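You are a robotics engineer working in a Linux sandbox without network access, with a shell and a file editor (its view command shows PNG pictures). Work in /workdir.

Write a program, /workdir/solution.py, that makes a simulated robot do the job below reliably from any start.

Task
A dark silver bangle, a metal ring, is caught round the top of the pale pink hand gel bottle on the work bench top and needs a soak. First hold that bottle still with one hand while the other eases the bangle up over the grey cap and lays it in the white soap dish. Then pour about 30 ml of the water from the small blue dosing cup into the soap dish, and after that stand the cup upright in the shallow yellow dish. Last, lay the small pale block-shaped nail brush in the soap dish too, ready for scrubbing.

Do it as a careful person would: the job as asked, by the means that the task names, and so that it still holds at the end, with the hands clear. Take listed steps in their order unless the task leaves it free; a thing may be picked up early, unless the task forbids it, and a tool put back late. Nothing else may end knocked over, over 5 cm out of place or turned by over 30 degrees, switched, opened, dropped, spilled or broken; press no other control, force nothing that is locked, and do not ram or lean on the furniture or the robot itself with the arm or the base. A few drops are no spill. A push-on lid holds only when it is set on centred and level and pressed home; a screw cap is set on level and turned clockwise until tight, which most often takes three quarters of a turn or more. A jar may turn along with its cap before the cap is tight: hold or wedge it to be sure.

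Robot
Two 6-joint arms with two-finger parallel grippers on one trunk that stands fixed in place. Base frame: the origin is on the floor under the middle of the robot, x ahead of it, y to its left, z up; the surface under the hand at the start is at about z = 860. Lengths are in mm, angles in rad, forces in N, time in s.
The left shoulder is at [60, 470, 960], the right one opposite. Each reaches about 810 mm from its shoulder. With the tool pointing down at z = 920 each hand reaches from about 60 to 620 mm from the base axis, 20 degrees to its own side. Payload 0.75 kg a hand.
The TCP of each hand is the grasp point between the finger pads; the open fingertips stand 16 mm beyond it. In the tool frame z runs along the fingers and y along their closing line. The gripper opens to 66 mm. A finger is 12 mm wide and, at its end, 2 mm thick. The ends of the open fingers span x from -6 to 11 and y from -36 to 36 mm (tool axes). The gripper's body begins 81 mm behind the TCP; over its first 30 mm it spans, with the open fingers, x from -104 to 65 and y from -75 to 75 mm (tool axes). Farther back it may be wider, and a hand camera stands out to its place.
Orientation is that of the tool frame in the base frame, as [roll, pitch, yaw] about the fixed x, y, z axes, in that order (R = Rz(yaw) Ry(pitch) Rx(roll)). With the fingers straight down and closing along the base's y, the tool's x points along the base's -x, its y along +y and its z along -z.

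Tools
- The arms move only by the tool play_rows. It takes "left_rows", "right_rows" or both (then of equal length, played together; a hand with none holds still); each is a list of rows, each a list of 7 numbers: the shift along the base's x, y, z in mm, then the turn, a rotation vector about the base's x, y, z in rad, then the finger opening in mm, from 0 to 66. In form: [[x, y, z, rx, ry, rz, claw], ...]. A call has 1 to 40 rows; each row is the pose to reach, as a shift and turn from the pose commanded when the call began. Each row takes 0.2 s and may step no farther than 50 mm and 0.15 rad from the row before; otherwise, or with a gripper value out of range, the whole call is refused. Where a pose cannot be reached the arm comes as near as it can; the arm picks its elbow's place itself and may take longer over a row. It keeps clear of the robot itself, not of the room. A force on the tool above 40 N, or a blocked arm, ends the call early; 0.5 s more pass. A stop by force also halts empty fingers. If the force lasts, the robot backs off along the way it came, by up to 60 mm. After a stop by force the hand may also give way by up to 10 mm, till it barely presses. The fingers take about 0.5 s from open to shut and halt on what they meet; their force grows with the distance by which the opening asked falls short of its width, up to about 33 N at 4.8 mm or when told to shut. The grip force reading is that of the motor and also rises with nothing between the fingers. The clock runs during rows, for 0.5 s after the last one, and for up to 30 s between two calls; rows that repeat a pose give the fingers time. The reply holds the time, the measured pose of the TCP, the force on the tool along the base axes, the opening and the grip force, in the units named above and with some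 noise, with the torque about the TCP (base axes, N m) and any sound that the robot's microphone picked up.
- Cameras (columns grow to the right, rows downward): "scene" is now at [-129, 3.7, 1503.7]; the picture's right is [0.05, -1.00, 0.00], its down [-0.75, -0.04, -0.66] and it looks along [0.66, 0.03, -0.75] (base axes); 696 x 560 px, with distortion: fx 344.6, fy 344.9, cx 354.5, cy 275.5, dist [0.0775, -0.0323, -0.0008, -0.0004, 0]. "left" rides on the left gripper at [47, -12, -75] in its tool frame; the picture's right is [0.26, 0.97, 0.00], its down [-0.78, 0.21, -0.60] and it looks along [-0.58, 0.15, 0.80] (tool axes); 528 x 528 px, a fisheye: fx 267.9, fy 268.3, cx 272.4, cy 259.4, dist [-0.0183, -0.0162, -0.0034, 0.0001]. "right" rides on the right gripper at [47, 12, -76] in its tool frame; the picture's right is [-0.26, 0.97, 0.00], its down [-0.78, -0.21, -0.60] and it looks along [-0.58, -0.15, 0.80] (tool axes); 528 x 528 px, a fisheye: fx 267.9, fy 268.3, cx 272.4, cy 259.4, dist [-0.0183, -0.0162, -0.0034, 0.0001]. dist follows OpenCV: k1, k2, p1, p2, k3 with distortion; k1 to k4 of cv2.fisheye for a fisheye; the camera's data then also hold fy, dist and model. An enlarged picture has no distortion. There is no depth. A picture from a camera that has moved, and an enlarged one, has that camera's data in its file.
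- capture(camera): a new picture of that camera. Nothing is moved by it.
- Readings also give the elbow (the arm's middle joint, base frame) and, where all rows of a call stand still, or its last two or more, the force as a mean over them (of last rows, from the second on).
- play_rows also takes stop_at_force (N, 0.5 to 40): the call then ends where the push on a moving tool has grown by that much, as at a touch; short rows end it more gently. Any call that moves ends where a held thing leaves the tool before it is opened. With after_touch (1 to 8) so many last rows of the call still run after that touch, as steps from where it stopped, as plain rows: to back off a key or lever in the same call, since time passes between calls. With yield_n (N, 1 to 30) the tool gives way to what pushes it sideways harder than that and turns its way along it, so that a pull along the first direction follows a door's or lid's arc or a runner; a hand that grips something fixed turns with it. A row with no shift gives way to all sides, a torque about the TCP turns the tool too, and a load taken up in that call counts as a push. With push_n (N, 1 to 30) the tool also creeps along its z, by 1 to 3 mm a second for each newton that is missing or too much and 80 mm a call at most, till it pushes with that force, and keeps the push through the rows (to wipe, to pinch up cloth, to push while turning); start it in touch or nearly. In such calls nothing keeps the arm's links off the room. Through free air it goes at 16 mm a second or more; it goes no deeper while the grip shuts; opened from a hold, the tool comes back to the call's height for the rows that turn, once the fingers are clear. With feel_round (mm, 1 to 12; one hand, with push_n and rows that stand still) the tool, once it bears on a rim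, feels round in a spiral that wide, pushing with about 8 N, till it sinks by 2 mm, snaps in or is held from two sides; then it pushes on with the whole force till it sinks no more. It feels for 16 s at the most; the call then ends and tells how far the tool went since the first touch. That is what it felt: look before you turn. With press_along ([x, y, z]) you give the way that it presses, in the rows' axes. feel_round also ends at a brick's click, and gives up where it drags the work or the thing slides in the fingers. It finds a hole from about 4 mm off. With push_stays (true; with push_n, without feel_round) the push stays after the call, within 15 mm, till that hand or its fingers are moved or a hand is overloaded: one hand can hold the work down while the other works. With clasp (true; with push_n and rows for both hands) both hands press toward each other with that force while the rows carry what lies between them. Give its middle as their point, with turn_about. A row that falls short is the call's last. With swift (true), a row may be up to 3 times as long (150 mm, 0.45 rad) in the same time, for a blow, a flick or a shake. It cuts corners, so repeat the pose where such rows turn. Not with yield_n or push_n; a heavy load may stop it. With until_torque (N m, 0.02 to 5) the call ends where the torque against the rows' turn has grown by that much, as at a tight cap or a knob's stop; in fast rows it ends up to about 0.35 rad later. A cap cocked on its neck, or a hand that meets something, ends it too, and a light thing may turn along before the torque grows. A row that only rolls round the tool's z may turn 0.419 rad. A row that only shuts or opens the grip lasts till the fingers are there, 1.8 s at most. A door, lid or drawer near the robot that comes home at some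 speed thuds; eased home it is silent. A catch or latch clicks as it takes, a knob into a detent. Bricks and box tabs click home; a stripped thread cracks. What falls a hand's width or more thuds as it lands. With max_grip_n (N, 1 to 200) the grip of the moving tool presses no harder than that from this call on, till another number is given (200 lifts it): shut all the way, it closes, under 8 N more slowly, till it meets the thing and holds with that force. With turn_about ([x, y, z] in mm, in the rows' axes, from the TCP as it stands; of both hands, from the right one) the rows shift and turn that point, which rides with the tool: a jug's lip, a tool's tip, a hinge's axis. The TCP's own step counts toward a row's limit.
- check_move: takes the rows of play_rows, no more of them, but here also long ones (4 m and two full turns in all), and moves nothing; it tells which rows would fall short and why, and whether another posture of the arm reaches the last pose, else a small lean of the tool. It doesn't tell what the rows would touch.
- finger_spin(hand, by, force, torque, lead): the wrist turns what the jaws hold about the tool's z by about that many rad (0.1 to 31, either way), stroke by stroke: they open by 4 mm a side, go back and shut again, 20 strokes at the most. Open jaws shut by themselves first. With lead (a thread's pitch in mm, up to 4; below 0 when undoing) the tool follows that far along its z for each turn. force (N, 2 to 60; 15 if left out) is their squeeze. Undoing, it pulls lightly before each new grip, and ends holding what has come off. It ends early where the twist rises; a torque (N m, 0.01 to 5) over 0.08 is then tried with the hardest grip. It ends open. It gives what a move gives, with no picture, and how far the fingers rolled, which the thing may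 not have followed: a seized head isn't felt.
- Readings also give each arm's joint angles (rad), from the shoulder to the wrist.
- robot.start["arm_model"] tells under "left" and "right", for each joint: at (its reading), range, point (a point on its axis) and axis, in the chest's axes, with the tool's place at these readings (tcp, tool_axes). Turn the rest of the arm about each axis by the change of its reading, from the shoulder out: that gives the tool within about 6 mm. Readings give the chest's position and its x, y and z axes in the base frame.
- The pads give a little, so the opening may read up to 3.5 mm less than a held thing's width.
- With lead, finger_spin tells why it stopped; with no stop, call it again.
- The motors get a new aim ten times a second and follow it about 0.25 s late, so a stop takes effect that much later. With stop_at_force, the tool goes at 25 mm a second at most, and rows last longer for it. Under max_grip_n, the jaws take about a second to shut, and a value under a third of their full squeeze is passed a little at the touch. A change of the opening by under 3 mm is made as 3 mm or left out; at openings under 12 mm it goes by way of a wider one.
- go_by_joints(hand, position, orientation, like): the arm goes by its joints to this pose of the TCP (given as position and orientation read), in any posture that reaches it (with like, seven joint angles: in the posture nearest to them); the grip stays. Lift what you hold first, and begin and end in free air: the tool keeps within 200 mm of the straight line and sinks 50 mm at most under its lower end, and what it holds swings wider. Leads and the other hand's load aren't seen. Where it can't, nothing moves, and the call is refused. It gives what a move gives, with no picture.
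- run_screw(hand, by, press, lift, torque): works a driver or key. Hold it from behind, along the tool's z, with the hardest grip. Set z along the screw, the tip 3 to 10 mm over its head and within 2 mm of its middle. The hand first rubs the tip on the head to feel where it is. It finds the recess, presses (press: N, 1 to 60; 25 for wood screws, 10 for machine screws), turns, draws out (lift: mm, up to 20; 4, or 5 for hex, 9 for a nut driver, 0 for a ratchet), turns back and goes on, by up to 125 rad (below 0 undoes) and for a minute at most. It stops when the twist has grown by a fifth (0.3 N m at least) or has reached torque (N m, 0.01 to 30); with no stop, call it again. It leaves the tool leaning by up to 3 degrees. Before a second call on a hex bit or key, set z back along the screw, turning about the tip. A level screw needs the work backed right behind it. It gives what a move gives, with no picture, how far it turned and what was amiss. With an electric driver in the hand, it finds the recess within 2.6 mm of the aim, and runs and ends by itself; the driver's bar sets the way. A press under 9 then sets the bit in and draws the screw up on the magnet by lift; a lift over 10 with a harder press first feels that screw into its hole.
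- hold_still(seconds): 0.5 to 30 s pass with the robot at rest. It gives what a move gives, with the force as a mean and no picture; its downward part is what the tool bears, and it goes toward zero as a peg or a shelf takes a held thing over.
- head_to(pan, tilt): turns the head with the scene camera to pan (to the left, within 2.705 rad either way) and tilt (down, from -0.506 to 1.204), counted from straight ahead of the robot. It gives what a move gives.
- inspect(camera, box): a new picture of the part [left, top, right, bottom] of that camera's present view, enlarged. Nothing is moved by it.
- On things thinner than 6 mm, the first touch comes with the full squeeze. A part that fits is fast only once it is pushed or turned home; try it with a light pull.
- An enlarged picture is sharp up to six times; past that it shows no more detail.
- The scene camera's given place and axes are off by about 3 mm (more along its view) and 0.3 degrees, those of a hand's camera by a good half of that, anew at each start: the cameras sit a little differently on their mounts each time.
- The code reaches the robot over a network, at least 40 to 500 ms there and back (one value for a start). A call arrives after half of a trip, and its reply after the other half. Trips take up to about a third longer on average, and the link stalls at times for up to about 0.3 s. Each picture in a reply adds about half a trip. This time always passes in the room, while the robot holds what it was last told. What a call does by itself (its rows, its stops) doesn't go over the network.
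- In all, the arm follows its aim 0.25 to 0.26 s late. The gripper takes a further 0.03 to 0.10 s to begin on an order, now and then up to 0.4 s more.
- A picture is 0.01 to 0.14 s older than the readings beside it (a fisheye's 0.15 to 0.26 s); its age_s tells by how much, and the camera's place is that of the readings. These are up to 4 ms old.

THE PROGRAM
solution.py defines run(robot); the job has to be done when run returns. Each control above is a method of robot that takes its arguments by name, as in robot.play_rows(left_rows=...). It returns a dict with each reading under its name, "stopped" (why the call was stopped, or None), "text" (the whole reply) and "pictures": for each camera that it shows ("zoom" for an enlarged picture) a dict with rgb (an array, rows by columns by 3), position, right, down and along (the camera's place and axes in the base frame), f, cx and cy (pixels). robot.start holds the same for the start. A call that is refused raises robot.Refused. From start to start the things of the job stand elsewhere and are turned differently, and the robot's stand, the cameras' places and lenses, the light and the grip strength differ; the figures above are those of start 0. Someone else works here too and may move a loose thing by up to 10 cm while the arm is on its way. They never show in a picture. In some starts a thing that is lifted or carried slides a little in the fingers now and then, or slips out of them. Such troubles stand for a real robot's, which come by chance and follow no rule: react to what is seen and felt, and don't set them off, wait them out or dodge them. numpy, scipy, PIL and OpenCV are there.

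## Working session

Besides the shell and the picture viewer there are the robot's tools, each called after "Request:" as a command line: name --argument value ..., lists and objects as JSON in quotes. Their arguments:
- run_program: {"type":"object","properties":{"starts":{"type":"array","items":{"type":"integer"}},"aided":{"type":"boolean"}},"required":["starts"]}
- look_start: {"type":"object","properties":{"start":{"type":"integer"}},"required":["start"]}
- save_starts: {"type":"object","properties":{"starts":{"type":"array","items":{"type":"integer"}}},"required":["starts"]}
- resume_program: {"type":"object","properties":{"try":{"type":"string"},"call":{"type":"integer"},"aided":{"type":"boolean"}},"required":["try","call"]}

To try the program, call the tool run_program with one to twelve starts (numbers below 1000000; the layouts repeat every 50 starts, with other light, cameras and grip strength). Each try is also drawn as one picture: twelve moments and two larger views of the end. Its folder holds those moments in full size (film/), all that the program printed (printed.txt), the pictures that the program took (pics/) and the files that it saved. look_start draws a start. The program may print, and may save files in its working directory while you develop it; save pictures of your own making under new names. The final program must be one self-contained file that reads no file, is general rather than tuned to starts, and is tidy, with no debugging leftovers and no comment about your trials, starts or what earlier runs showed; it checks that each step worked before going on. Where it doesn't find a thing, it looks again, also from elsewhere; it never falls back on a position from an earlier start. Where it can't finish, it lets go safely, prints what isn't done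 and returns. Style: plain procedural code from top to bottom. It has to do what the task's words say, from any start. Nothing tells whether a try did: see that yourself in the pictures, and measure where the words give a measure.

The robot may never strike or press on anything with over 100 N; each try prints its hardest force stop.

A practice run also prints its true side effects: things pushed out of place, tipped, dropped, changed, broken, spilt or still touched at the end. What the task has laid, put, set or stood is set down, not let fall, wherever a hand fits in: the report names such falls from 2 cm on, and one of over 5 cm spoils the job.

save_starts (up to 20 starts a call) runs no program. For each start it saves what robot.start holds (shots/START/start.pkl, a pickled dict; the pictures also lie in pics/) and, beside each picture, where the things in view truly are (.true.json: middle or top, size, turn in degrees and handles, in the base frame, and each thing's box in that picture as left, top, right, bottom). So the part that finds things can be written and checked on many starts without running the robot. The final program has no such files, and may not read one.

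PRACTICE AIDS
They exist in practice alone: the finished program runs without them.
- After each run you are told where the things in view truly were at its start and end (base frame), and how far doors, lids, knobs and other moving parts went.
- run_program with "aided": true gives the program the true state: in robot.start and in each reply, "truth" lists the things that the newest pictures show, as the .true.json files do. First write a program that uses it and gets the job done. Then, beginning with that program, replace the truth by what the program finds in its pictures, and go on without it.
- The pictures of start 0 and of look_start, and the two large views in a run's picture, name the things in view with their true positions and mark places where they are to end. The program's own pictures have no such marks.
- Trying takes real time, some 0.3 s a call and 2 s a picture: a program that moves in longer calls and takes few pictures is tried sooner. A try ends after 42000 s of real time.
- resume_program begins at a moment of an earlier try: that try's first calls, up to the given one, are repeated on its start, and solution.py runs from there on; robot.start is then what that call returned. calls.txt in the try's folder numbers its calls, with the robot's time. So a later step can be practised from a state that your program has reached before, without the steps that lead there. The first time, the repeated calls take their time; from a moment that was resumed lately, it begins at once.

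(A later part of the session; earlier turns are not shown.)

```bash
cd /workdir && cat src/c_arm.py src/d_plan.py
```

```text
# ---------------------------------------------------------------- arms

SHOULDERS = {"left": np.array([60.0, 470.0, 960.0]), "right": np.array([60.0, -470.0, 960.0])}
UPPER_ARM, KINK, FOREARM, WRIST_TO_TCP = 305.9, 0.197, 300.0, 200.0
READING_DOUBT = np.diag([7.0, 7.0, 6.0, 0.04, 0.04, 0.04]) ** 2


def tool_at(side, joints):
    waist, shoulder, elbow, twist, bend, roll = joints
    plane = turned(-waist * UP)
    upper, fore = (plane @ turned([0, shoulder + angle, 0]) for angle in (KINK, elbow))
    turn = fore @ turned(-twist * UP) @ turned([0, bend, 0]) @ turned(-roll * UP)
    return pose_of(SHOULDERS[side] + UPPER_ARM * upper[:, 2] + FOREARM * fore[:, 2]
                   + WRIST_TO_TCP * turn[:, 2], turn)


def wrist_of(side, pose):
    return pose[:3, 3] - WRIST_TO_TCP * pose[:3, 2] - SHOULDERS[side]


def joints_at(side, pose):
    wrist = wrist_of(side, pose)
    fold = np.arccos(np.clip((wrist @ wrist - UPPER_ARM ** 2 - FOREARM ** 2)
                             / (2 * UPPER_ARM * FOREARM), -1, 0.98))
    upper = (np.arctan2(np.hypot(*wrist[:2]), wrist[2])
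             - np.arctan2(FOREARM * np.sin(fold), UPPER_ARM + FOREARM * np.cos(fold)))
    turn = (turned(bearing(wrist) * UP) @ turned([0, upper + fold, 0])).T @ pose[:3, :3]
    return np.array([-bearing(wrist), upper - KINK, fold + KINK, -bearing(turn[:, 2]),
                     tilt_of(turn), np.arctan2(-turn[2, 1], -turn[2, 0])])


def friction_at(side, pose):
    """By how much each joint trails its aim, to either side."""
    shoulder = 0.0055 + 0.00003 * np.hypot(*wrist_of(side, pose)[:2])
    return np.array([0.002, shoulder, 0.007, 0.001, 0.003, 0.001])


def new_arm(robot, side):
    """An arm's state. error is the step from where the tool is read to where it is seen to be,
    and doubt its covariance. slack is how far each joint's aim is pushed into its friction.
    mount is the camera's pose on the tool as given, and eye as measured against the open fingers.
    load names the thing in the fingers, and hold is its pose on the tool."""
    arm = SimpleNamespace(robot=robot, side=side, claw=OPEN, error=np.zeros(6),
                          doubt=READING_DOUBT, slack=np.zeros(6), load=None, hold=None)
    take_readings(arm, robot.start)
    view = view_of(robot.start["pictures"][side])
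    view["pose"] = arm.mount = inverse(arm.read) @ view["pose"]
    motion, match = align([view], [("fingers", np.eye(4))], np.zeros(3), [3, 3, 3, 0, 0, 0], 6)
    arm.eye = inverse(motion) @ arm.mount if match > 0.5 else arm.mount
    return arm


def take_readings(arm, reply):
    turn = Rotation.from_euler("xyz", reply[arm.side + "_orientation"]).as_matrix()
    arm.read = pose_of(reply[arm.side + "_position"], turn)
    arm.width = reply[arm.side + "_width"]


def tool_of(arm):
    return stepped(arm.read, arm.error)


def play(arm, steps, **options):
    rows = [[*map(float, step), float(arm.claw)] for step in steps]
    reply = arm.robot.play_rows(**{arm.side + "_rows": rows}, **options)
    take_readings(arm, reply)
    if arm.load and arm.width < 2.5:
        lost, arm.load = arm.load, None
        raise Setback(f"the {lost} has slipped out of the fingers")
    if reply["stopped"]:
        raise Setback(f"the {arm.side} arm was stopped: {reply['stopped']}")


def move(arm, goal, speed=30.0, rest=1):
    """A smooth, straight move at up to that many mm a row, and so many rows at rest. Each joint
    is aimed ahead by its friction, so that one that turns back does not stick."""
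    start, end = arm.read, stepped(goal, -arm.error)
    step = step_between(start, end)
    length = max(np.linalg.norm(step[:3]), 330 * np.linalg.norm(step[3:]))
    count = int(1.3 * length / speed) + 2
    if count + rest > 37 or np.linalg.norm(step[3:]) > 2.6:
        move(arm, between(tool_of(arm), goal, 0.5), speed, 0)
        return move(arm, goal, speed, rest)
    joints = joints_at(arm.side, start)
    aim = tool_at(arm.side, joints + arm.slack)
    steps = [np.zeros(6)]
    for share in np.linspace(0, 1, count + 1)[1:]:
        pose = between(start, end, share - 0.3 * np.sin(2 * np.pi * share) / (2 * np.pi))
        joints, before = joints_at(arm.side, pose), joints
        friction = friction_at(arm.side, pose)
        arm.slack = np.clip(arm.slack + 8 * (joints - before), -friction, friction)
        step = step_between(aim, tool_at(arm.side, joints + arm.slack))
        change = step - steps[-1]
        parts = int(max(np.linalg.norm(change[:3]) / 49, np.linalg.norm(change[3:]) / 0.145)) + 1
        steps += list(np.linspace(steps[-1], step, parts + 1)[1:])
    kept = np.exp(-length / 400)
    arm.doubt = kept * arm.doubt + (1 - kept) * READING_DOUBT
    play(arm, (steps[1:] + [steps[-1]] * rest)[:40])


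def settle(arm, goal, tolerance=2.5, speed=20.0):
    """Move until the tool is within the tolerance, given as one length or along its axes."""
    for _ in range(4):
        if np.linalg.norm(carried(inverse(goal), tool_of(arm)[:3, 3]) / tolerance) < 1:
            return
        move(arm, goal, speed)


def set_claw(arm, opening, force=None):
    arm.claw = opening
    play(arm, [np.zeros(6)], **({"max_grip_n": force} if force else {}))
# ---------------------------------------------------------------- room to move

def surface(profile, narrowing=1.0):
    """Points all over a round or oval thing whose profile is given as (radius, height)."""
    return np.vstack([oval(radius, narrowing * radius, z, int(1.5 * radius) + 1)
                      for start, end in zip(profile, profile[1:])
                      for radius, z in np.linspace(start, end,
                                                   int(np.hypot(*np.subtract(end, start)) / 4) + 2)])


def block(low, high, spacing):
    """Points all over a box between two corners."""
    axes = [np.linspace(a, b, int((b - a) / spacing) + 2) for a, b in zip(low, high)]
    points = np.stack(np.meshgrid(*axes), -1).reshape(-1, 3)
    return points[((points == low) | (points == high)).any(1)]


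SHAPES = {
    "bottle": surface([(BOTTLE_RADIUS, 0), (BOTTLE_RADIUS, 82), (13, 112), (CAP_RADIUS, 120),
                       (CAP_RADIUS, BOTTLE_HEIGHT), (0, BOTTLE_HEIGHT)]),
    "bangle": np.vstack([circle(RING_RADIUS + x, z) for x, z, _ in circle(RING_TUBE, 0, 8)]),
    "cup": surface([(0, 0), (CUP_FOOT_RADIUS, 0), (CUP_RIM_RADIUS, CUP_HEIGHT)]),
    "soap dish": surface([(0, 0), (42, 0), (SOAP_AXES[0], 34), (SOAP_AXES[0], SOAP_HEIGHT),
                          (SOAP_AXES[0] - SOAP_WALL, SOAP_HEIGHT)], SOAP_AXES[1] / SOAP_AXES[0]),
    "yellow dish": block((-58, -43, 0), (58, 43, YELLOW_HEIGHT), 6),
    "brush": block((-25, -12, 0), (25, 12, BRUSH_HEIGHT), 4),
}
HAND_PARTS = [block((-26, -76, -104), (26, 76, -66), 20), block((26, -25, -102), (65, 25, -74), 20),
              block((-106, -24, -144), (-26, 24, -98), 20), block((-40, -26, -230), (26, 26, -104), 30)]
HAND = np.vstack(HAND_PARTS)
TRAVEL_HEIGHT = BENCH + 200
PARKED = {"left": np.array([300.0, 480.0, 1150.0]), "right": np.array([300.0, -480.0, 1150.0])}


def finger_points(width):
    return np.vstack([finger_corners(side, width, back) for side in (-1, 1)
                      for back in (0, 4, 8, 13, 19, 26, 34, 43, 53, 65, 78)])


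def centre_of(name, pose):
    return carried(pose, SHAPES[name][:, 2].max() / 2 * UP * (name != "bangle"))


def load_points(arm):
    return carried(arm.hold, SHAPES[arm.load][::3]) if arm.load else np.zeros((0, 3))


def other_arm(job, arm):
    return job.right if arm is job.left else job.left


def room_for(job, arm, touched=()):
    """What the hand's body must keep clear of, and what its fingers and their load must."""
    other = other_arm(job, arm)
    points = {name: carried(pose, SHAPES[name]) for name, pose in job.things.items()
              if name != arm.load}
    points["hand"] = carried(tool_of(other), np.vstack([HAND, finger_points(other.width)]))
    return (cKDTree(np.vstack(list(points.values()))),
            cKDTree(np.vstack([p for name, p in points.items() if name not in touched])))


def strain(side, poses):
    """How near a series of poses takes the arm to its limits; about 1 is still easy."""
    joints = np.array([joints_at(side, pose) for pose in poses])
    reach = np.linalg.norm([wrist_of(side, pose) for pose in poses], axis=1)
    excess = np.array([(reach.max() - 555) / 25, (reach.max() - 592) / 2, (240 - reach.min()) / 40,
                       (0.42 - joints[:, 4].min()) / 0.12, (joints[:, 4].max() - 1.9) / 0.1,
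                       (abs(joints[:, [3, 5]]).max() - 2.4) / 0.2,
                       (abs(np.diff(joints, axis=0)).max(initial=0) - 1.4) / 0.5])
    return np.sum(np.maximum(excess, 0) ** 2)


def crowding(job, room, poses, ends):
    """How near a series of poses takes the hand, and the points at its end, to other things."""
    body, ends = (np.vstack([carried(pose, points) for pose in poses]) for points in (HAND, ends))

    def nearest(tree, points):
        return min(tree.query(points, distance_upper_bound=50)[0].min(), 50)

    clutter = nearest(job.clutter, np.vstack([body, ends]))
    terms = [(nearest(room[0], body), 26, 16), (nearest(room[1], ends), 14, 16),
             (body[:, 2].min() - BENCH, 24, 16), (clutter, 50, 4), (clutter, 18, 12)]
    return sum(weight * max(1 - distance / wish, 0) ** 2 for distance, wish, weight in terms)


def ranked(job, arm, options, ends, touched=(), count=1):
    """The best of some options, each given as (cost, poses), with strain and crowding added."""
    room, best = room_for(job, arm, touched), []
    for cost, poses in sorted(options, key=lambda option: option[0]):
        bar = best[count - 1][0] if len(best) >= count else np.inf
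        if cost >= bar:
            break
        cost += strain(arm.side, poses)
        if cost < bar:
            best.append((cost + crowding(job, room, poses, ends), poses))
            best.sort(key=lambda option: option[0])
    return best[:count]


def cheapest(job, arm, options, width, touched=()):
    cost, poses = ranked(job, arm, options, np.vstack([finger_points(width), load_points(arm)]),
                         touched)[0]
    if cost > 40:
        raise Setback(f"the {arm.side} hand finds no free way")
    return poses


def way(start, end, count=4):
    return [between(start, end, share) for share in np.linspace(0, 1, count)]


def travel(arm, goal):
    """Move high above the things; by way of the parking place where a joint would wrap round."""
    joints = np.array([joints_at(arm.side, pose) for pose in way(tool_of(arm), goal, 30)])
    if abs(np.diff(joints, axis=0)).max() > 1.5 and arm.load != "cup":
        twist = (joints[0, 5] + joints[-1, 5] + joints[0, 3] + joints[-1, 3]) / 2
        halfway = between(tool_of(arm), goal, 0.5)[:3, 3]
        place = SHOULDERS[arm.side] + 400 * heading(bearing(halfway - SHOULDERS[arm.side]))
        azimuth = bearing(place - SHOULDERS[arm.side])
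        move(arm, pose_of(place + 150 * UP, tool_turn(azimuth, 0.2, -np.clip(twist, -2, 2))), 45, 0)
    move(arm, goal, 22 if arm.load == "cup" else 45, 2)


def rise(job, arm):
    """Take the hand up to where it can travel, drawing it back as far as it needs."""
    start = tool_of(arm)
    if start[2, 3] < TRAVEL_HEIGHT - 12:
        inward = -heading(bearing(start[:3, 3] - SHOULDERS[arm.side]))
        top = shifted(start, (TRAVEL_HEIGHT - start[2, 3]) * UP)
        options = [(back / 100, way(start, shifted(top, back * direction))[1:])
                   for back in (0, 30, 60, 100) for direction in (inward, -start[:3, 2] * [1, 1, 0])]
        ends = np.vstack([finger_points(arm.width), load_points(arm)])
        move(arm, ranked(job, arm, options, ends)[0][1][-1], 22 if arm.load == "cup" else 40, 0)


def park(job, arm):
    """Take the hand out of the scene camera's way; a cup stays upright."""
    rise(job, arm)
    goal = pose_of(PARKED[arm.side], tool_turn(0, 0))
    if arm.load == "cup":
        goal = pose_of(PARKED[arm.side] + [130, -60, -40], cup_turn(arm, -0.3))
    if gap(tool_of(arm), goal) > 30:
        travel(arm, goal)


def cup_turn(arm, azimuth):
    """The tool's turn that holds its cup upright, with the fingers toward an azimuth."""
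    turn = arm.hold[:3, :3].T
    return turned((azimuth - bearing(turn[:, 2])) * UP) @ turn


def lookout(job, arm, name, near):
    """A pose at travel height from which the hand's camera sees a thing, with a free way down."""
    forward = heading(bearing(near[:3, 2] + 0.2 * unit(near[:3, 3] - SHOULDERS[arm.side])))
    best_sight = [0.14 if arm.load == "cup" else -0.12, 0, 1]
    options = []
    for pitch, back in itertools.product((0,) if arm.load == "cup" else (-0.25, 0, 0.25, 0.5),
                                         range(-30, 200, 30)):
        pose = pose_of([*(near[:3, 3] - back * forward)[:2], TRAVEL_HEIGHT],
                       turned(pitch * np.cross(UP, forward)) @ near[:3, :3])
        sight = carried(inverse(pose), centre_of(name, job.things[name])) - arm.eye[:3, 3]
        options.append(((angle_between(sight, best_sight) / 0.3) ** 2 + abs(back) / 150
                        + abs(pitch), way(pose, near)))
    return cheapest(job, arm, options, arm.width)[0]
```

```bash
cd /workdir && cat src/e_look.py
```

```text
# ---------------------------------------------------------------- taking pictures

def scene_view(job):
    return view_of(job.robot.capture(camera="scene")["pictures"]["scene"])


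def zoom_on(job, scene, point):
    """An enlarged picture of the scene round a point."""
    size = np.array([116, 94])
    corner = np.clip(project(scene, point)[0] - size / 2, 0, scene["hidden"].shape[::-1] - size)
    box = [int(value) for value in (*corner, *(corner + size))]
    return view_of(job.robot.inspect(camera="scene", box=box)["pictures"]["zoom"])


def hand_view(arm):
    """A picture from the hand, without the part that the hand itself covers."""
    view = view_of(arm.robot.capture(camera=arm.side)["pictures"][arm.side])
    arm.read = view["pose"] @ inverse(arm.mount)
    view["pose"] = tool_of(arm) @ arm.eye
    for side, back in itertools.product((-1, 1), range(0, 80, 20)):
        hide(view, carried(tool_of(arm), [*finger_corners(side, arm.width, back),
                                          *finger_corners(side, arm.width, back + 20)]))
    view["hidden"] = cv2.dilate(view["hidden"], np.ones((5, 5), np.uint8))
    rows, columns = np.indices(view["hidden"].shape)
    view["hidden"][(np.hypot(rows - 264, columns - 264) > 258) | (rows > 440)] = 1
    return view


def fit(view, things, spread, search=0):
    """The motion that best lays things, given as (name, pose), on the view, and the share of
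    their outlines that it matches. Guesses are tried up to search mm across the line of sight."""
    centre = centre_of(*things[0])
    sight = unit(centre - view["pose"][:3, 3]) if spread[2] else UP
    across = unit(np.cross(sight, view["pose"][:3, 1]))
    guesses = [pose_of(x * across + y * np.cross(sight, across))
               for radius in range(0, int(search) + 1, 9)
               for x, y, _ in circle(radius, 0, max(radius * 2 // 3, 1))]

    def tried(guess, reach):
        motion, match = align([view], [(name, guess @ pose) for name, pose in things],
                              carried(guess, centre), spread, reach)
        return motion @ guess, match

    best = max((tried(guess, 7) for guess in guesses), key=lambda result: result[1])
    return max(best, tried(best[0], 3), key=lambda result: result[1] + 0.02 * (result is not best))


def standing(name):
    """How far a thing that stands on the bench may be from a guess."""
    return [7, 7, 0, 0, 0, 0.15 * (name in OBLONG)]


# ---------------------------------------------------------------- surveying the bench

def seen_from_head(job, scene, name):
    """The pose of a thing that stands on the bench, or None."""
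    if name in job.things and name != "bangle":
        motion, match = fit(scene, [(name, job.things[name])], standing(name))
        if match > 0.6 and gap(motion @ job.things[name], job.things[name]) < 2.5:
            return job.things[name]
    for guess in likely_places(scene, name):
        zoom = zoom_on(job, scene, centre_of(name, guess))
        motion, match = fit(zoom, [(name, guess)], standing(name), 18)
        if match > SURE[name]:
            return motion @ guess
    return None


def likely_places(view, name):
    level = BENCH + RING_TUBE * (name == "bangle")
    return [pose for likeness, pose in candidates(view, name, BENCH_AREA, level) if likeness > 0.2]


def seen_from_above(job, name):
    """The same, from a free hand at several places over the bench."""
    for arm in (job.left, job.right):
        if arm.load or arm is job.holder:
            continue
        for x, y in ((0.7, 0.55), (0.9, 0.05), (1.4, 0.3)):
            place = PARKED[arm.side] * [x, y, 1] - 40 * UP
            travel(arm, pose_of(place, tool_turn(bearing(place - SHOULDERS[arm.side]), 0.2)))
            view = hand_view(arm)
            for guess in likely_places(view, name):
                motion, match = fit(view, [(name, guess)], standing(name), 18)
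                if match > SURE[name] + 0.1:
                    park(job, arm)
                    return motion @ guess
        park(job, arm)
    return None


def seen_on_bottle(job, scene):
    seat = shifted(job.things["bottle"], RING_SEAT * UP)
    motion, match = fit(zoom_on(job, scene, seat[:3, 3]), [("bangle", seat)], [1, 1, 1, 0.1, 0.1, 0])
    if match < SURE["bangle"]:
        return None
    return seat if tilt_of(motion) < 0.08 else motion @ seat


def seen_in_soap_dish(job, scene, name):
    dish = job.things["soap dish"]
    zoom = zoom_on(job, scene, centre_of("soap dish", dish))
    hide(zoom, carried(dish, oval(*np.subtract(SOAP_AXES, SOAP_WALL), SOAP_HEIGHT)))
    zoom["hidden"] = 1 - zoom["hidden"]
    guess = shifted(dish, IN_DISH[name] * UP)
    if name == "brush":
        guess[:3, :3] = turned(bearing(job.things[name][:, 0]) * UP)
    motion, match = fit(zoom, [(name, guess)], [6, 6, 3, 0.15, 0.15, 0.2], 18)
    return motion @ guess if match > SURE[name] else None


def find(job, scene, name):
    """Look for a thing wherever the job so far may have brought it."""
    pose = None
    if name == "bangle" and "bottle" in job.things and name not in job.laid:
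        pose = seen_on_bottle(job, scene)
    if pose is None and name in job.lifted and name in IN_DISH:
        pose = seen_in_soap_dish(job, scene, name)
    return seen_from_head(job, scene, name) if pose is None else pose


def survey(job, *needed):
    """Find the things anew, with the hands out of the way; search on for those needed."""
    for arm in (job.left, job.right):
        if arm is not job.holder:
            park(job, arm)
    scene = scene_view(job)
    for name in ("bottle", "soap dish", "bangle", "cup", "yellow dish", "brush"):
        if name in (job.left.load, job.right.load) or name in job.laid and name not in needed:
            continue
        pose = job.things[name] if name == "bottle" and job.holder else find(job, scene, name)
        if pose is None and name in needed:
            pose = seen_from_above(job, name)
            if pose is None:
                raise Setback(f"the {name} is not found")
        if pose is not None:
            job.things[name] = pose
    if not job.holder:
        job.clutter = clutter_in(job, scene)
    return scene


def clutter_in(job, scene):
    """Points that fill all the room which unknown things on the bench may take up."""
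    for name, pose in job.things.items():
        hide(scene, carried(pose, SHAPES[name]))
    known = cv2.dilate(scene["hidden"], np.ones((9, 9), np.uint8))
    grid = np.moveaxis(np.mgrid[100:780:6, -480:500:6, BENCH:BENCH + 1][..., 0], 0, -1)

    def seen_at(image, z):
        pixels = project(scene, grid.reshape(-1, 3) + z * UP)
        return sampled(image, pixels.reshape(len(grid), -1, 2))

    bare = seen_at(scene["bare"], 0)
    taken = np.uint8((bare < 0.4) & (np.cumsum(bare > 0.9, 0) > 5) & (seen_at(known, 0) == 0))
    taken = cv2.morphologyEx(taken, cv2.MORPH_OPEN, np.ones((2, 2), np.uint8)) > 0
    points = [np.zeros((1, 3))]
    for z in range(0, 160, 12):
        taken &= seen_at(scene["bare"], z) < 0.6
        points.append(grid[taken] + z * UP)
    return cKDTree(np.vstack(points))


def lies_in(job, name, dish, radius):
    place = centre_of(name, job.things[name]) - job.things[dish][:3, 3]
    return np.hypot(*place[:2]) < radius and place[2] < SOAP_HEIGHT


def on_bottle(job):
    return "bangle" in job.things and gap(
        job.things["bangle"], shifted(job.things["bottle"], RING_SEAT * UP)) < 30


# ---------------------------------------------------------------- steering a hand by sight

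def check_load(arm, view):
    """Measure how the load lies in the fingers, and leave it out of the view."""
    motion, match = fit({**view, "pose": arm.eye}, [(arm.load, arm.hold)],
                        [4, 1.5, 4, 0.15, 0.25, 0.08], 9)
    if match > SURE[arm.load]:
        arm.hold = motion @ arm.hold
    points = carried(tool_of(arm) @ arm.hold, SHAPES[arm.load])
    if arm.load == "bangle":
        sections = points.reshape(8, -1, 3)
        for k in range(sections.shape[1]):
            hide(view, sections[:, [k - 1, k]].reshape(-1, 3))
    else:
        hide(view, points)


def look(job, arm, name):
    """Correct where the hand is taken to be by where its camera sees a thing."""
    view, things = hand_view(arm), [(name, job.things[name])]
    if arm.load:
        check_load(arm, view)
    if name in ("bottle", "bangle") and on_bottle(job):
        things += [(other, job.things[other]) for other in ("bottle", "bangle") if other != name]
    centre = centre_of(*things[0])
    effect = np.eye(6)
    effect[:3, 3:] = np.cross(centre - tool_of(arm)[:3, 3], np.eye(3))
    expected = effect @ arm.doubt @ effect.T
    search = min(3 * np.sqrt(np.trace(expected[:3, :3]) / 3) + 3, 36)
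    motion, match = fit(view, things, [10, 10, 10, 0.05, 0.05, 0.08 * (name in OBLONG)], search)
    if match < SURE[name]:
        raise Setback(f"the {arm.side} hand does not see the {name} where it was")
    miss = np.r_[centre - carried(motion, centre), -turn_of(motion)]
    sight = centre - view["pose"][:3, 3]
    noise = np.diag([0.3, 0.3, 0.3, 0.02, 0.02, 0.03 if name in OBLONG else 9]) ** 2
    noise[:3, :3] += np.outer(sight, sight) * 0.008 ** 2
    weight = np.linalg.inv(expected + noise)
    if miss @ weight @ miss > 36:
        raise Setback(f"the {name} has been moved")
    gain = arm.doubt @ effect.T @ weight
    arm.error = arm.error + gain @ miss
    arm.doubt = arm.doubt - gain @ effect @ arm.doubt + 0.01 * READING_DOUBT


# ---------------------------------------------------------------- water

def cup_cells():
    """Points spread evenly through the inside of the cup, and the ml that each stands for."""
    low, high = np.array([[-24, -24, CUP_FLOOR], [24, 24, CUP_HEIGHT]])
    points = low + (high - low) * (np.arange(30000)[:, None] * [0.81917, 0.67104, 0.5497] % 1)
    inside = np.hypot(*points[:, :2].T) < cup_radius(points[:, 2]) - CUP_WALL
    return points[inside], np.prod(high - low) / 1000 / len(points)


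CUP_CELLS, CELL_ML = cup_cells()


def water_under(cup, level):
    return CELL_ML * np.sum(carried(cup, CUP_CELLS)[:, 2] < level)


def lip_of(cup):
    rim = carried(cup, circle(CUP_RIM_RADIUS - CUP_WALL, CUP_HEIGHT, 120))
    return rim[rim[:, 2].argmin()]


def water_seen(view, cup):
    """The ml in the cup, from the line where its far wall turns from blue to grey."""
    eye = carried(inverse(cup), view["pose"][:3, 3])
    wall = np.array([z * UP + (cup_radius(z) - CUP_WALL) * heading(bearing(-eye) + angle)
                     for z in np.arange(CUP_FLOOR, CUP_HEIGHT - 1.5, 0.2)
                     for angle in np.linspace(-0.6, 0.6, 25)])
    at_rim = wall + (eye - wall) * (CUP_HEIGHT - wall[:, 2:]) / (eye[2] - wall[:, 2:])
    wall = carried(cup, wall[np.hypot(*at_rim[:, :2].T) < CUP_RIM_RADIUS - CUP_WALL - 1.5])
    blueness = sampled(view["blueness"], project(view, wall)[None])[0]
    levels, steps = np.arange(wall[:, 2].min(), wall[:, 2].max(), 0.1), []
    for level in levels:
        above, below = (blueness[abs(wall[:, 2] - level - side) < 1.5] for side in (1.5, -1.5))
        steps.append(above.mean() - below.mean() if min(len(above), len(below)) > 60 else 0)
    if max(steps) < 0.1:
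        raise Setback("no water line is seen in the cup")
    return water_under(cup, levels[np.argmax(steps)])
```

```bash
cd /workdir && cat src/f_task.py
```

```text
# ---------------------------------------------------------------- taking and putting

def degrees(*values):
    return np.radians(np.arange(*values))


def approach(job, arm, name, near):
    """Bring the hand to a pose near a thing, looking at the thing on the way and there."""
    rise(job, arm)
    travel(arm, lookout(job, arm, name, near))
    look(job, arm, name)
    move(arm, near, 20 if arm.load == "cup" else 30, 2)
    look(job, arm, name)


def reach(job, arm, name, near, goal, tolerance):
    approach(job, arm, name, near)
    settle(arm, near, np.add(tolerance, (1, 1, 6)))
    move(arm, goal, 15)
    settle(arm, goal, tolerance)


def grip(arm, name, force, widths):
    set_claw(arm, 0, force)
    if not widths[0] < arm.width < widths[1]:
        raise Setback(f"the {arm.side} hand has not got hold of the {name}")


def take(job, arm, name, force, widths):
    grip(arm, name, force, widths)
    arm.load, arm.hold = name, inverse(tool_of(arm)) @ job.things.pop(name)
    job.lifted.add(name)


def release(job, arm, opening, back):
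    if arm.load:
        job.things[arm.load], arm.load = tool_of(arm) @ arm.hold, None
    set_claw(arm, min(opening, OPEN))
    move(arm, backed(tool_of(arm), back), 20, 0)


def dish_height(points, margin):
    """The height of the soap dish under points in its frame, its wall thickened by a margin."""
    outward = np.hypot(points[..., 0] / 54, points[..., 1] / 41.5) + margin / 48
    return np.interp(outward, [0.74, 0.86, 1, 1.08 + margin / 24, 1.1 + margin / 24],
                     [SOAP_FLOOR, 17, SOAP_HEIGHT, SOAP_HEIGHT, 0])


def laying(job, arm, opening):
    """The way down into the soap dish that leaves the load the least to drop."""
    dish, centre = job.things["soap dish"], centre_of(arm.load, arm.hold)
    load, fingers = load_points(arm) - centre, finger_points(opening) - centre
    floor = IN_DISH["bangle"] + RING_TUBE if arm.load == "brush" else SOAP_FLOOR
    shifts = np.array([[x, y, 0] for x in range(-12, 13, 4) for y in (-4, 0, 4)], float)
    outward = bearing(dish[:3, 3] - SHOULDERS[arm.side])
    options = []
    for azimuth, lean, roll in itertools.product(outward + degrees(-60, 61, 15), degrees(0, 50, 8),
                                                 degrees(-180, 180, 30)):
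        turn = tool_turn(azimuth, lean, roll)
        if abs((turn @ arm.hold[:3, :3])[2, 2]) < 0.55:
            continue
        under, beside = (shifts[:, None] + points @ turn.T @ dish[:3, :3]
                         for points in (load, fingers))
        heights = np.maximum((np.maximum(dish_height(under, 0), floor) - under[..., 2]).max(1),
                             (dish_height(beside, 3) + 1 - beside[..., 2]).max(1))
        best = np.argmin(heights + 0.15 * np.linalg.norm(shifts, axis=1))
        goal = pose_of(carried(dish, shifts[best] + heights[best] * UP) - turn @ centre, turn)
        near = shifted(goal, (SOAP_HEIGHT + 10 - heights[best] - under[best, :, 2].min()) * UP)
        change = np.linalg.norm(step_between(tool_of(arm), goal)[3:])
        options.append((((heights[best] - floor) / 9) ** 2 + change, way(near, goal)))
    return cheapest(job, arm, options, opening, ("soap dish", "bangle"))


def lay_in_soap_dish(job, arm):
    name, opening = arm.load, arm.width + 9
    rise(job, arm)
    approach(job, arm, "soap dish", laying(job, arm, opening)[0])
    near, *_, goal = laying(job, arm, opening)
    if np.linalg.norm(step_between(tool_of(arm), near) / [9, 9, 9, 0.1, 0.1, 0.1]) > 1.5:
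        move(arm, near, 20)
        look(job, arm, "soap dish")
    move(arm, goal, 12)
    settle(arm, goal, 3)
    release(job, arm, opening, 50)
    return name


# ---------------------------------------------------------------- the bangle

def hold_bottle(job):
    arm, options = job.right, []
    for azimuth, lean in itertools.product(degrees(10, 121, 10), degrees(56, 73, 4)):
        grasp = pose_of(job.things["bottle"][:3, 3] + 55 * UP, tool_turn(azimuth, lean))
        options.append((((azimuth - 1.2) / 0.5) ** 2, way(backed(grasp, 50), grasp)))
    near, *_, grasp = cheapest(job, arm, options, OPEN, ("bottle", "bangle"))
    arm.claw = OPEN
    reach(job, arm, "bottle", near, grasp, (5, 2, 5))
    grip(arm, "bottle", 15, (50, 63))
    job.holder = arm


def let_go_of_bottle(job):
    if job.holder:
        arm, job.holder = job.holder, None
        release(job, arm, OPEN, 55)


def pinch_at(ring, azimuth, lean, roll):
    """The pose in which the fingertips enclose the bangle's near side."""
    frame = turned(np.cross(UP, ring[:3, 2]) * np.sign(ring[2, 2]))
    pose = pose_of(ring[:3, 3] - RING_RADIUS * frame @ heading(azimuth),
                   frame @ tool_turn(azimuth, lean, roll))
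    return pose @ pose_of([0, 0, 5.3] - TIP)


def ease_off_bottle(job):
    arm, ring, options = job.left, job.things["bangle"], []
    outward = bearing(ring[:3, 3] - SHOULDERS[arm.side])
    for offset, lean, roll, steeper in itertools.product(degrees(-40, 41, 10), degrees(54, 79, 4),
                                                         (np.pi / 2, -np.pi / 2), (0, 0.08)):
        pinch = pinch_at(ring, outward + offset, lean, roll)
        forward = heading(outward + offset)
        top = shifted(turned_about(ring[:3, 3], steeper * np.cross(forward, UP)) @ pinch,
                      56 * UP - 1.5 * forward)
        options.append((((lean - 0.94) / 0.15) ** 2 + offset ** 2 + (roll < 0) + 10 * steeper,
                        [backed(pinch, 35), pinch, top]))
    near, pinch, top = cheapest(job, arm, options, 24, ("bottle", "bangle"))
    arm.claw = 24
    approach(job, arm, "bangle", near)
    move(arm, backed(pinch, 8), 12)
    look(job, arm, "bangle")
    move(arm, pinch, 8)
    settle(arm, pinch, (3, 3, 1.5))
    take(job, arm, "bangle", 25, (4, 12))
    move(arm, top, 8)
    check_load(arm, hand_view(arm))


def pick_up_bangle(job):
    """Take the bangle where it lies flat, with one finger inside it."""
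    ring, choices = job.things["bangle"], []
    for arm in (job.left, job.right):
        options = []
        for azimuth, lean, roll in itertools.product(degrees(0, 360, 20), degrees(0, 21, 10),
                                                     (np.pi / 2, -np.pi / 2)):
            pinch = shifted(pinch_at(ring, azimuth, lean, roll), 2.5 * UP)
            options.append((lean, way(shifted(pinch, 35 * UP), pinch)))
        choices.append((arm, options))
    arm, (near, *_, pinch) = handier(job, choices, 26, "bangle")
    arm.claw = 26
    reach(job, arm, "bangle", near, pinch, (4, 3, 1.5))
    take(job, arm, "bangle", 25, (4, 12))


def handier(job, choices, opening, name):
    """Of the two hands' options, the one that suits both a thing and the soap dish best."""
    plans = []
    for arm, options in choices:
        far = np.linalg.norm(job.things["soap dish"][:3, 3] - SHOULDERS[arm.side])
        cost, poses = ranked(job, arm, options, finger_points(opening), (name,))[0]
        plans.append((cost + max(far - 610, 0) / 20, arm, poses))
    cost, arm, poses = min(plans, key=lambda plan: plan[0])
    if cost > 40:
        raise Setback(f"neither hand finds a free way to the {name}")
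    return arm, poses


def carrier(job):
    return job.left if job.left.load else job.right if job.right.load else None


def soak_bangle(job):
    survey(job, "bottle", "soap dish", "bangle")
    if not carrier(job) and not lies_in(job, "bangle", "soap dish", 30):
        if on_bottle(job):
            if not job.holder:
                hold_bottle(job)
            ease_off_bottle(job)
        else:
            let_go_of_bottle(job)
            survey(job, "bangle")
            pick_up_bangle(job)
    if carrier(job):
        lay_in_soap_dish(job, carrier(job))
    let_go_of_bottle(job)
    survey(job, "soap dish", "bangle")
    if not lies_in(job, "bangle", "soap dish", 30):
        raise Setback("the bangle does not lie in the soap dish")
    job.laid.add("bangle")


# ---------------------------------------------------------------- the cup

def take_cup(job):
    arm, cup, options = job.left, job.things["cup"], []
    outward = bearing(cup[:3, 3] - SHOULDERS[arm.side])
    for offset, lean in itertools.product(degrees(-70, 71, 10), degrees(45, 56, 5)):
        grasp = pose_of(cup[:3, 3] + 38 * UP, tool_turn(outward + offset, lean))
        options.append((offset ** 2 + ((lean - 0.9) / 0.1) ** 2, way(backed(grasp, 55), grasp)))
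    near, *_, grasp = cheapest(job, arm, options, OPEN, ("cup",))
    arm.claw = OPEN
    reach(job, arm, "cup", near, grasp, (4, 3, 4))
    take(job, arm, "cup", 12, (40, 55))
    move(arm, shifted(tool_of(arm), 30 * UP), 10)
    check_load(arm, hand_view(arm))


def rolled(pose, angle):
    return pose @ pose_of(np.zeros(3), turned(angle * UP))


def roll_that_leaves(arm, tool, sense, water):
    """How far the tool must roll for the cup to keep so many ml."""
    rolls = sense * np.linspace(2.6, 0, 53)
    cups = [rolled(tool, roll) @ arm.hold for roll in rolls]
    kept = np.maximum.accumulate([water_under(cup, lip_of(cup)[2]) for cup in cups])
    return np.interp(water, kept, rolls)


def pouring(job, arm, keep):
    """The poses from the upright cup over the soap dish to the one that keeps so many ml."""
    dish, options = job.things["soap dish"], []
    outward = bearing(dish[:3, 3] - SHOULDERS[arm.side])
    upright = pose_of(np.zeros(3), cup_turn(arm, 0))
    ends = np.vstack([finger_points(arm.width), load_points(arm)])
    for sense in (-1, 1):
        first, last = (roll_that_leaves(arm, upright, sense, ml) for ml in (job.water, keep))
        tools = [rolled(upright, roll) for roll in np.linspace(0, last, 6)]
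        cup = rolled(upright, (first + last) / 2) @ arm.hold
        landing = (lip_of(cup) + 8 * cup[:3, 2]) * [1, 1, 0]
        height = SOAP_HEIGHT + 12 - min(carried(tool, ends)[:, 2].min() for tool in tools)
        for offset in degrees(-70, 71, 10):
            turn = turned((outward + offset) * UP)
            frame = pose_of(dish[:3, 3] + height * UP - turn @ landing, turn)
            options.append((offset ** 2, [frame @ tool for tool in tools]))
    return cheapest(job, arm, options, arm.width, ("soap dish",))


def pour(job, arm, keep):
    approach(job, arm, "soap dish", pouring(job, arm, keep)[0])
    upright, onward, *_ = pouring(job, arm, keep)
    settle(arm, upright, 4)
    tool = tool_of(arm)
    sense = np.sign(turn_of(inverse(upright) @ onward)[2])
    first, last = (roll_that_leaves(arm, tool, sense, ml) for ml in (job.water + 8, keep))
    job.measured = False
    move(arm, rolled(tool, first), 30, 0)
    move(arm, rolled(tool, last), 12, 10)
    move(arm, tool, 35, 0)


def measure_held_water(job, arm):
    """Show the cup to the scene camera, tipped a little toward it."""
    rise(job, arm)
    upright = pose_of([290, 150, TRAVEL_HEIGHT], cup_turn(arm, -1.5))
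    travel(arm, turned_about(upright[:3, 3], [-0.1, -0.35, 0]) @ upright)
    cup = tool_of(arm) @ arm.hold
    zoom = zoom_on(job, scene_view(job), centre_of("cup", cup))
    motion, match = fit(zoom, [("cup", cup)], [10, 10, 6, 0.06, 0.06, 0.06], 27)
    if match < SURE["cup"]:
        raise Setback("the cup is not seen in the hand")
    job.water, job.measured = water_seen(zoom, motion @ cup), True
    move(arm, upright, 25, 0)


def pour_water(job):
    arm = job.left
    if not arm.load:
        scene = survey(job, "cup", "soap dish")
        cup = job.things["cup"]
        zoom = zoom_on(job, scene, centre_of("cup", cup))
        if job.filled is None:
            job.filled = job.water = water_seen(zoom, fit(zoom, [("cup", cup)], standing("cup"))[0] @ cup)
        take_cup(job)
    for _ in range(4):
        if not job.measured:
            measure_held_water(job, arm)
        missing = DOSE - (job.filled - job.water)
        if missing < 2.5:
            return
        pour(job, arm, job.water - missing + 1.5 * (missing > 12))
    raise Setback("too little water has come out of the cup")


def stand_cup(job):
    arm = job.left
    if not arm.load:
        survey(job, "cup", "yellow dish")
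        if lies_in(job, "cup", "yellow dish", 22):
            return
        take_cup(job)
    dish, options = job.things["yellow dish"], []
    outward = bearing(dish[:3, 3] - SHOULDERS[arm.side])

    def standing_at(azimuth):
        turn = cup_turn(arm, azimuth)
        return pose_of(dish[:3, 3] + YELLOW_FLOOR * UP - turn @ arm.hold[:3, 3], turn)

    for offset in degrees(-80, 81, 10):
        goal = standing_at(outward + offset)
        options.append((offset ** 2, [shifted(goal, 35 * UP), goal, backed(goal, 55)]))
    near = cheapest(job, arm, options, OPEN, ("yellow dish",))[0]
    approach(job, arm, "yellow dish", near)
    goal = standing_at(bearing(near[:3, 2]))
    move(arm, goal, 10)
    settle(arm, goal, 3)
    release(job, arm, OPEN, 55)
    survey(job, "cup", "yellow dish")
    if not lies_in(job, "cup", "yellow dish", 22):
        raise Setback("the cup does not stand in the yellow dish")


# ---------------------------------------------------------------- the brush

def take_brush(job):
    brush, options = job.things["brush"], []
    for flip, lean, sideways in itertools.product((0, np.pi), degrees(-40, 41, 10),
                                                  degrees(-12, 13, 6)):
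        azimuth = bearing(brush[:, 0]) + flip
        turn = turned(sideways * heading(azimuth)) @ tool_turn(azimuth, lean)
        grasp = pose_of(brush[:3, 3] - turn @ TIP, turn)
        grasp = shifted(grasp, (BENCH + 2.5 - carried(grasp, finger_points(32))[:, 2].min()) * UP)
        options.append(((sideways / 0.12) ** 2 + (lean / 0.45) ** 2, way(backed(grasp, 35), grasp)))
    arm, (near, *_, grasp) = handier(job, [(job.left, options), (job.right, options)], 44, "brush")
    arm.claw = 44
    reach(job, arm, "brush", near, grasp, (5, 3, 1.5))
    take(job, arm, "brush", 15, (16, 30))
    move(arm, backed(tool_of(arm), 30), 15)
    check_load(arm, hand_view(arm))


def lay_brush(job):
    survey(job, "soap dish", "brush")
    if not carrier(job) and not lies_in(job, "brush", "soap dish", 35):
        take_brush(job)
    if carrier(job):
        lay_in_soap_dish(job, carrier(job))
        survey(job, "soap dish", "brush")
    if not lies_in(job, "brush", "soap dish", 35):
        raise Setback("the brush does not lie in the soap dish")


# ---------------------------------------------------------------- the job

STEPS = [("laying the bangle in the soap dish", soak_bangle),
         ("pouring the water", pour_water),
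         ("standing the cup in the yellow dish", stand_cup),
         ("laying the brush in the soap dish", lay_brush)]


def step_back(job):
    """Draw empty hands out from among the things, and look at the bench again."""
    for arm in (job.left, job.right):
        if not arm.load and arm is not job.holder and tool_of(arm)[2, 3] < BENCH + 150:
            release(job, arm, max(arm.claw, arm.width + 12), 45)
    survey(job)


def managed(job, step):
    for attempt in range(5):
        try:
            if attempt:
                step_back(job)
            step(job)
            return True
        except (Setback, job.robot.Refused) as trouble:
            print(f"Setback: {trouble}")
    return False


def give_up(job):
    """Set a load down on a free part of the bench, and take the hands away."""
    arm = carrier(job)
    if arm:
        rise(job, arm)
        options = []
        for x, y in itertools.product(range(260, 500, 40), range(-300, 301, 40)):
            outward = bearing([x, y, 0] - SHOULDERS[arm.side])
            turn = turned((outward - bearing(tool_of(arm)[:3, 2])) * UP) @ tool_of(arm)[:3, :3]
            goal = pose_of([x, y, BENCH + 2 - (load_points(arm) @ turn.T)[:, 2].min()], turn)
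            options.append((gap(goal, tool_of(arm)) / 200,
                            way(pose_of([x, y, TRAVEL_HEIGHT], turn), goal)))
        above, *_, goal = cheapest(job, arm, options, OPEN)
        travel(arm, above)
        move(arm, goal, 12)
        release(job, arm, arm.width + 16, 55)
    let_go_of_bottle(job)
    for arm in (job.left, job.right):
        park(job, arm)


def run(robot):
    job = SimpleNamespace(robot=robot, left=new_arm(robot, "left"), right=new_arm(robot, "right"),
                          things={}, clutter=cKDTree(np.zeros((1, 3))), holder=None, lifted=set(),
                          laid=set(), filled=None, water=None, measured=True)
    robot.head_to(pan=0.05, tilt=0.85)
    for number, (_, step) in enumerate(STEPS):
        if not managed(job, step):
            managed(job, give_up)
            print("Not done:", "; ".join(what for what, _ in STEPS[number:]))
            return
    print(f"Done, with {job.filled - job.water:.0f} ml poured.")
```

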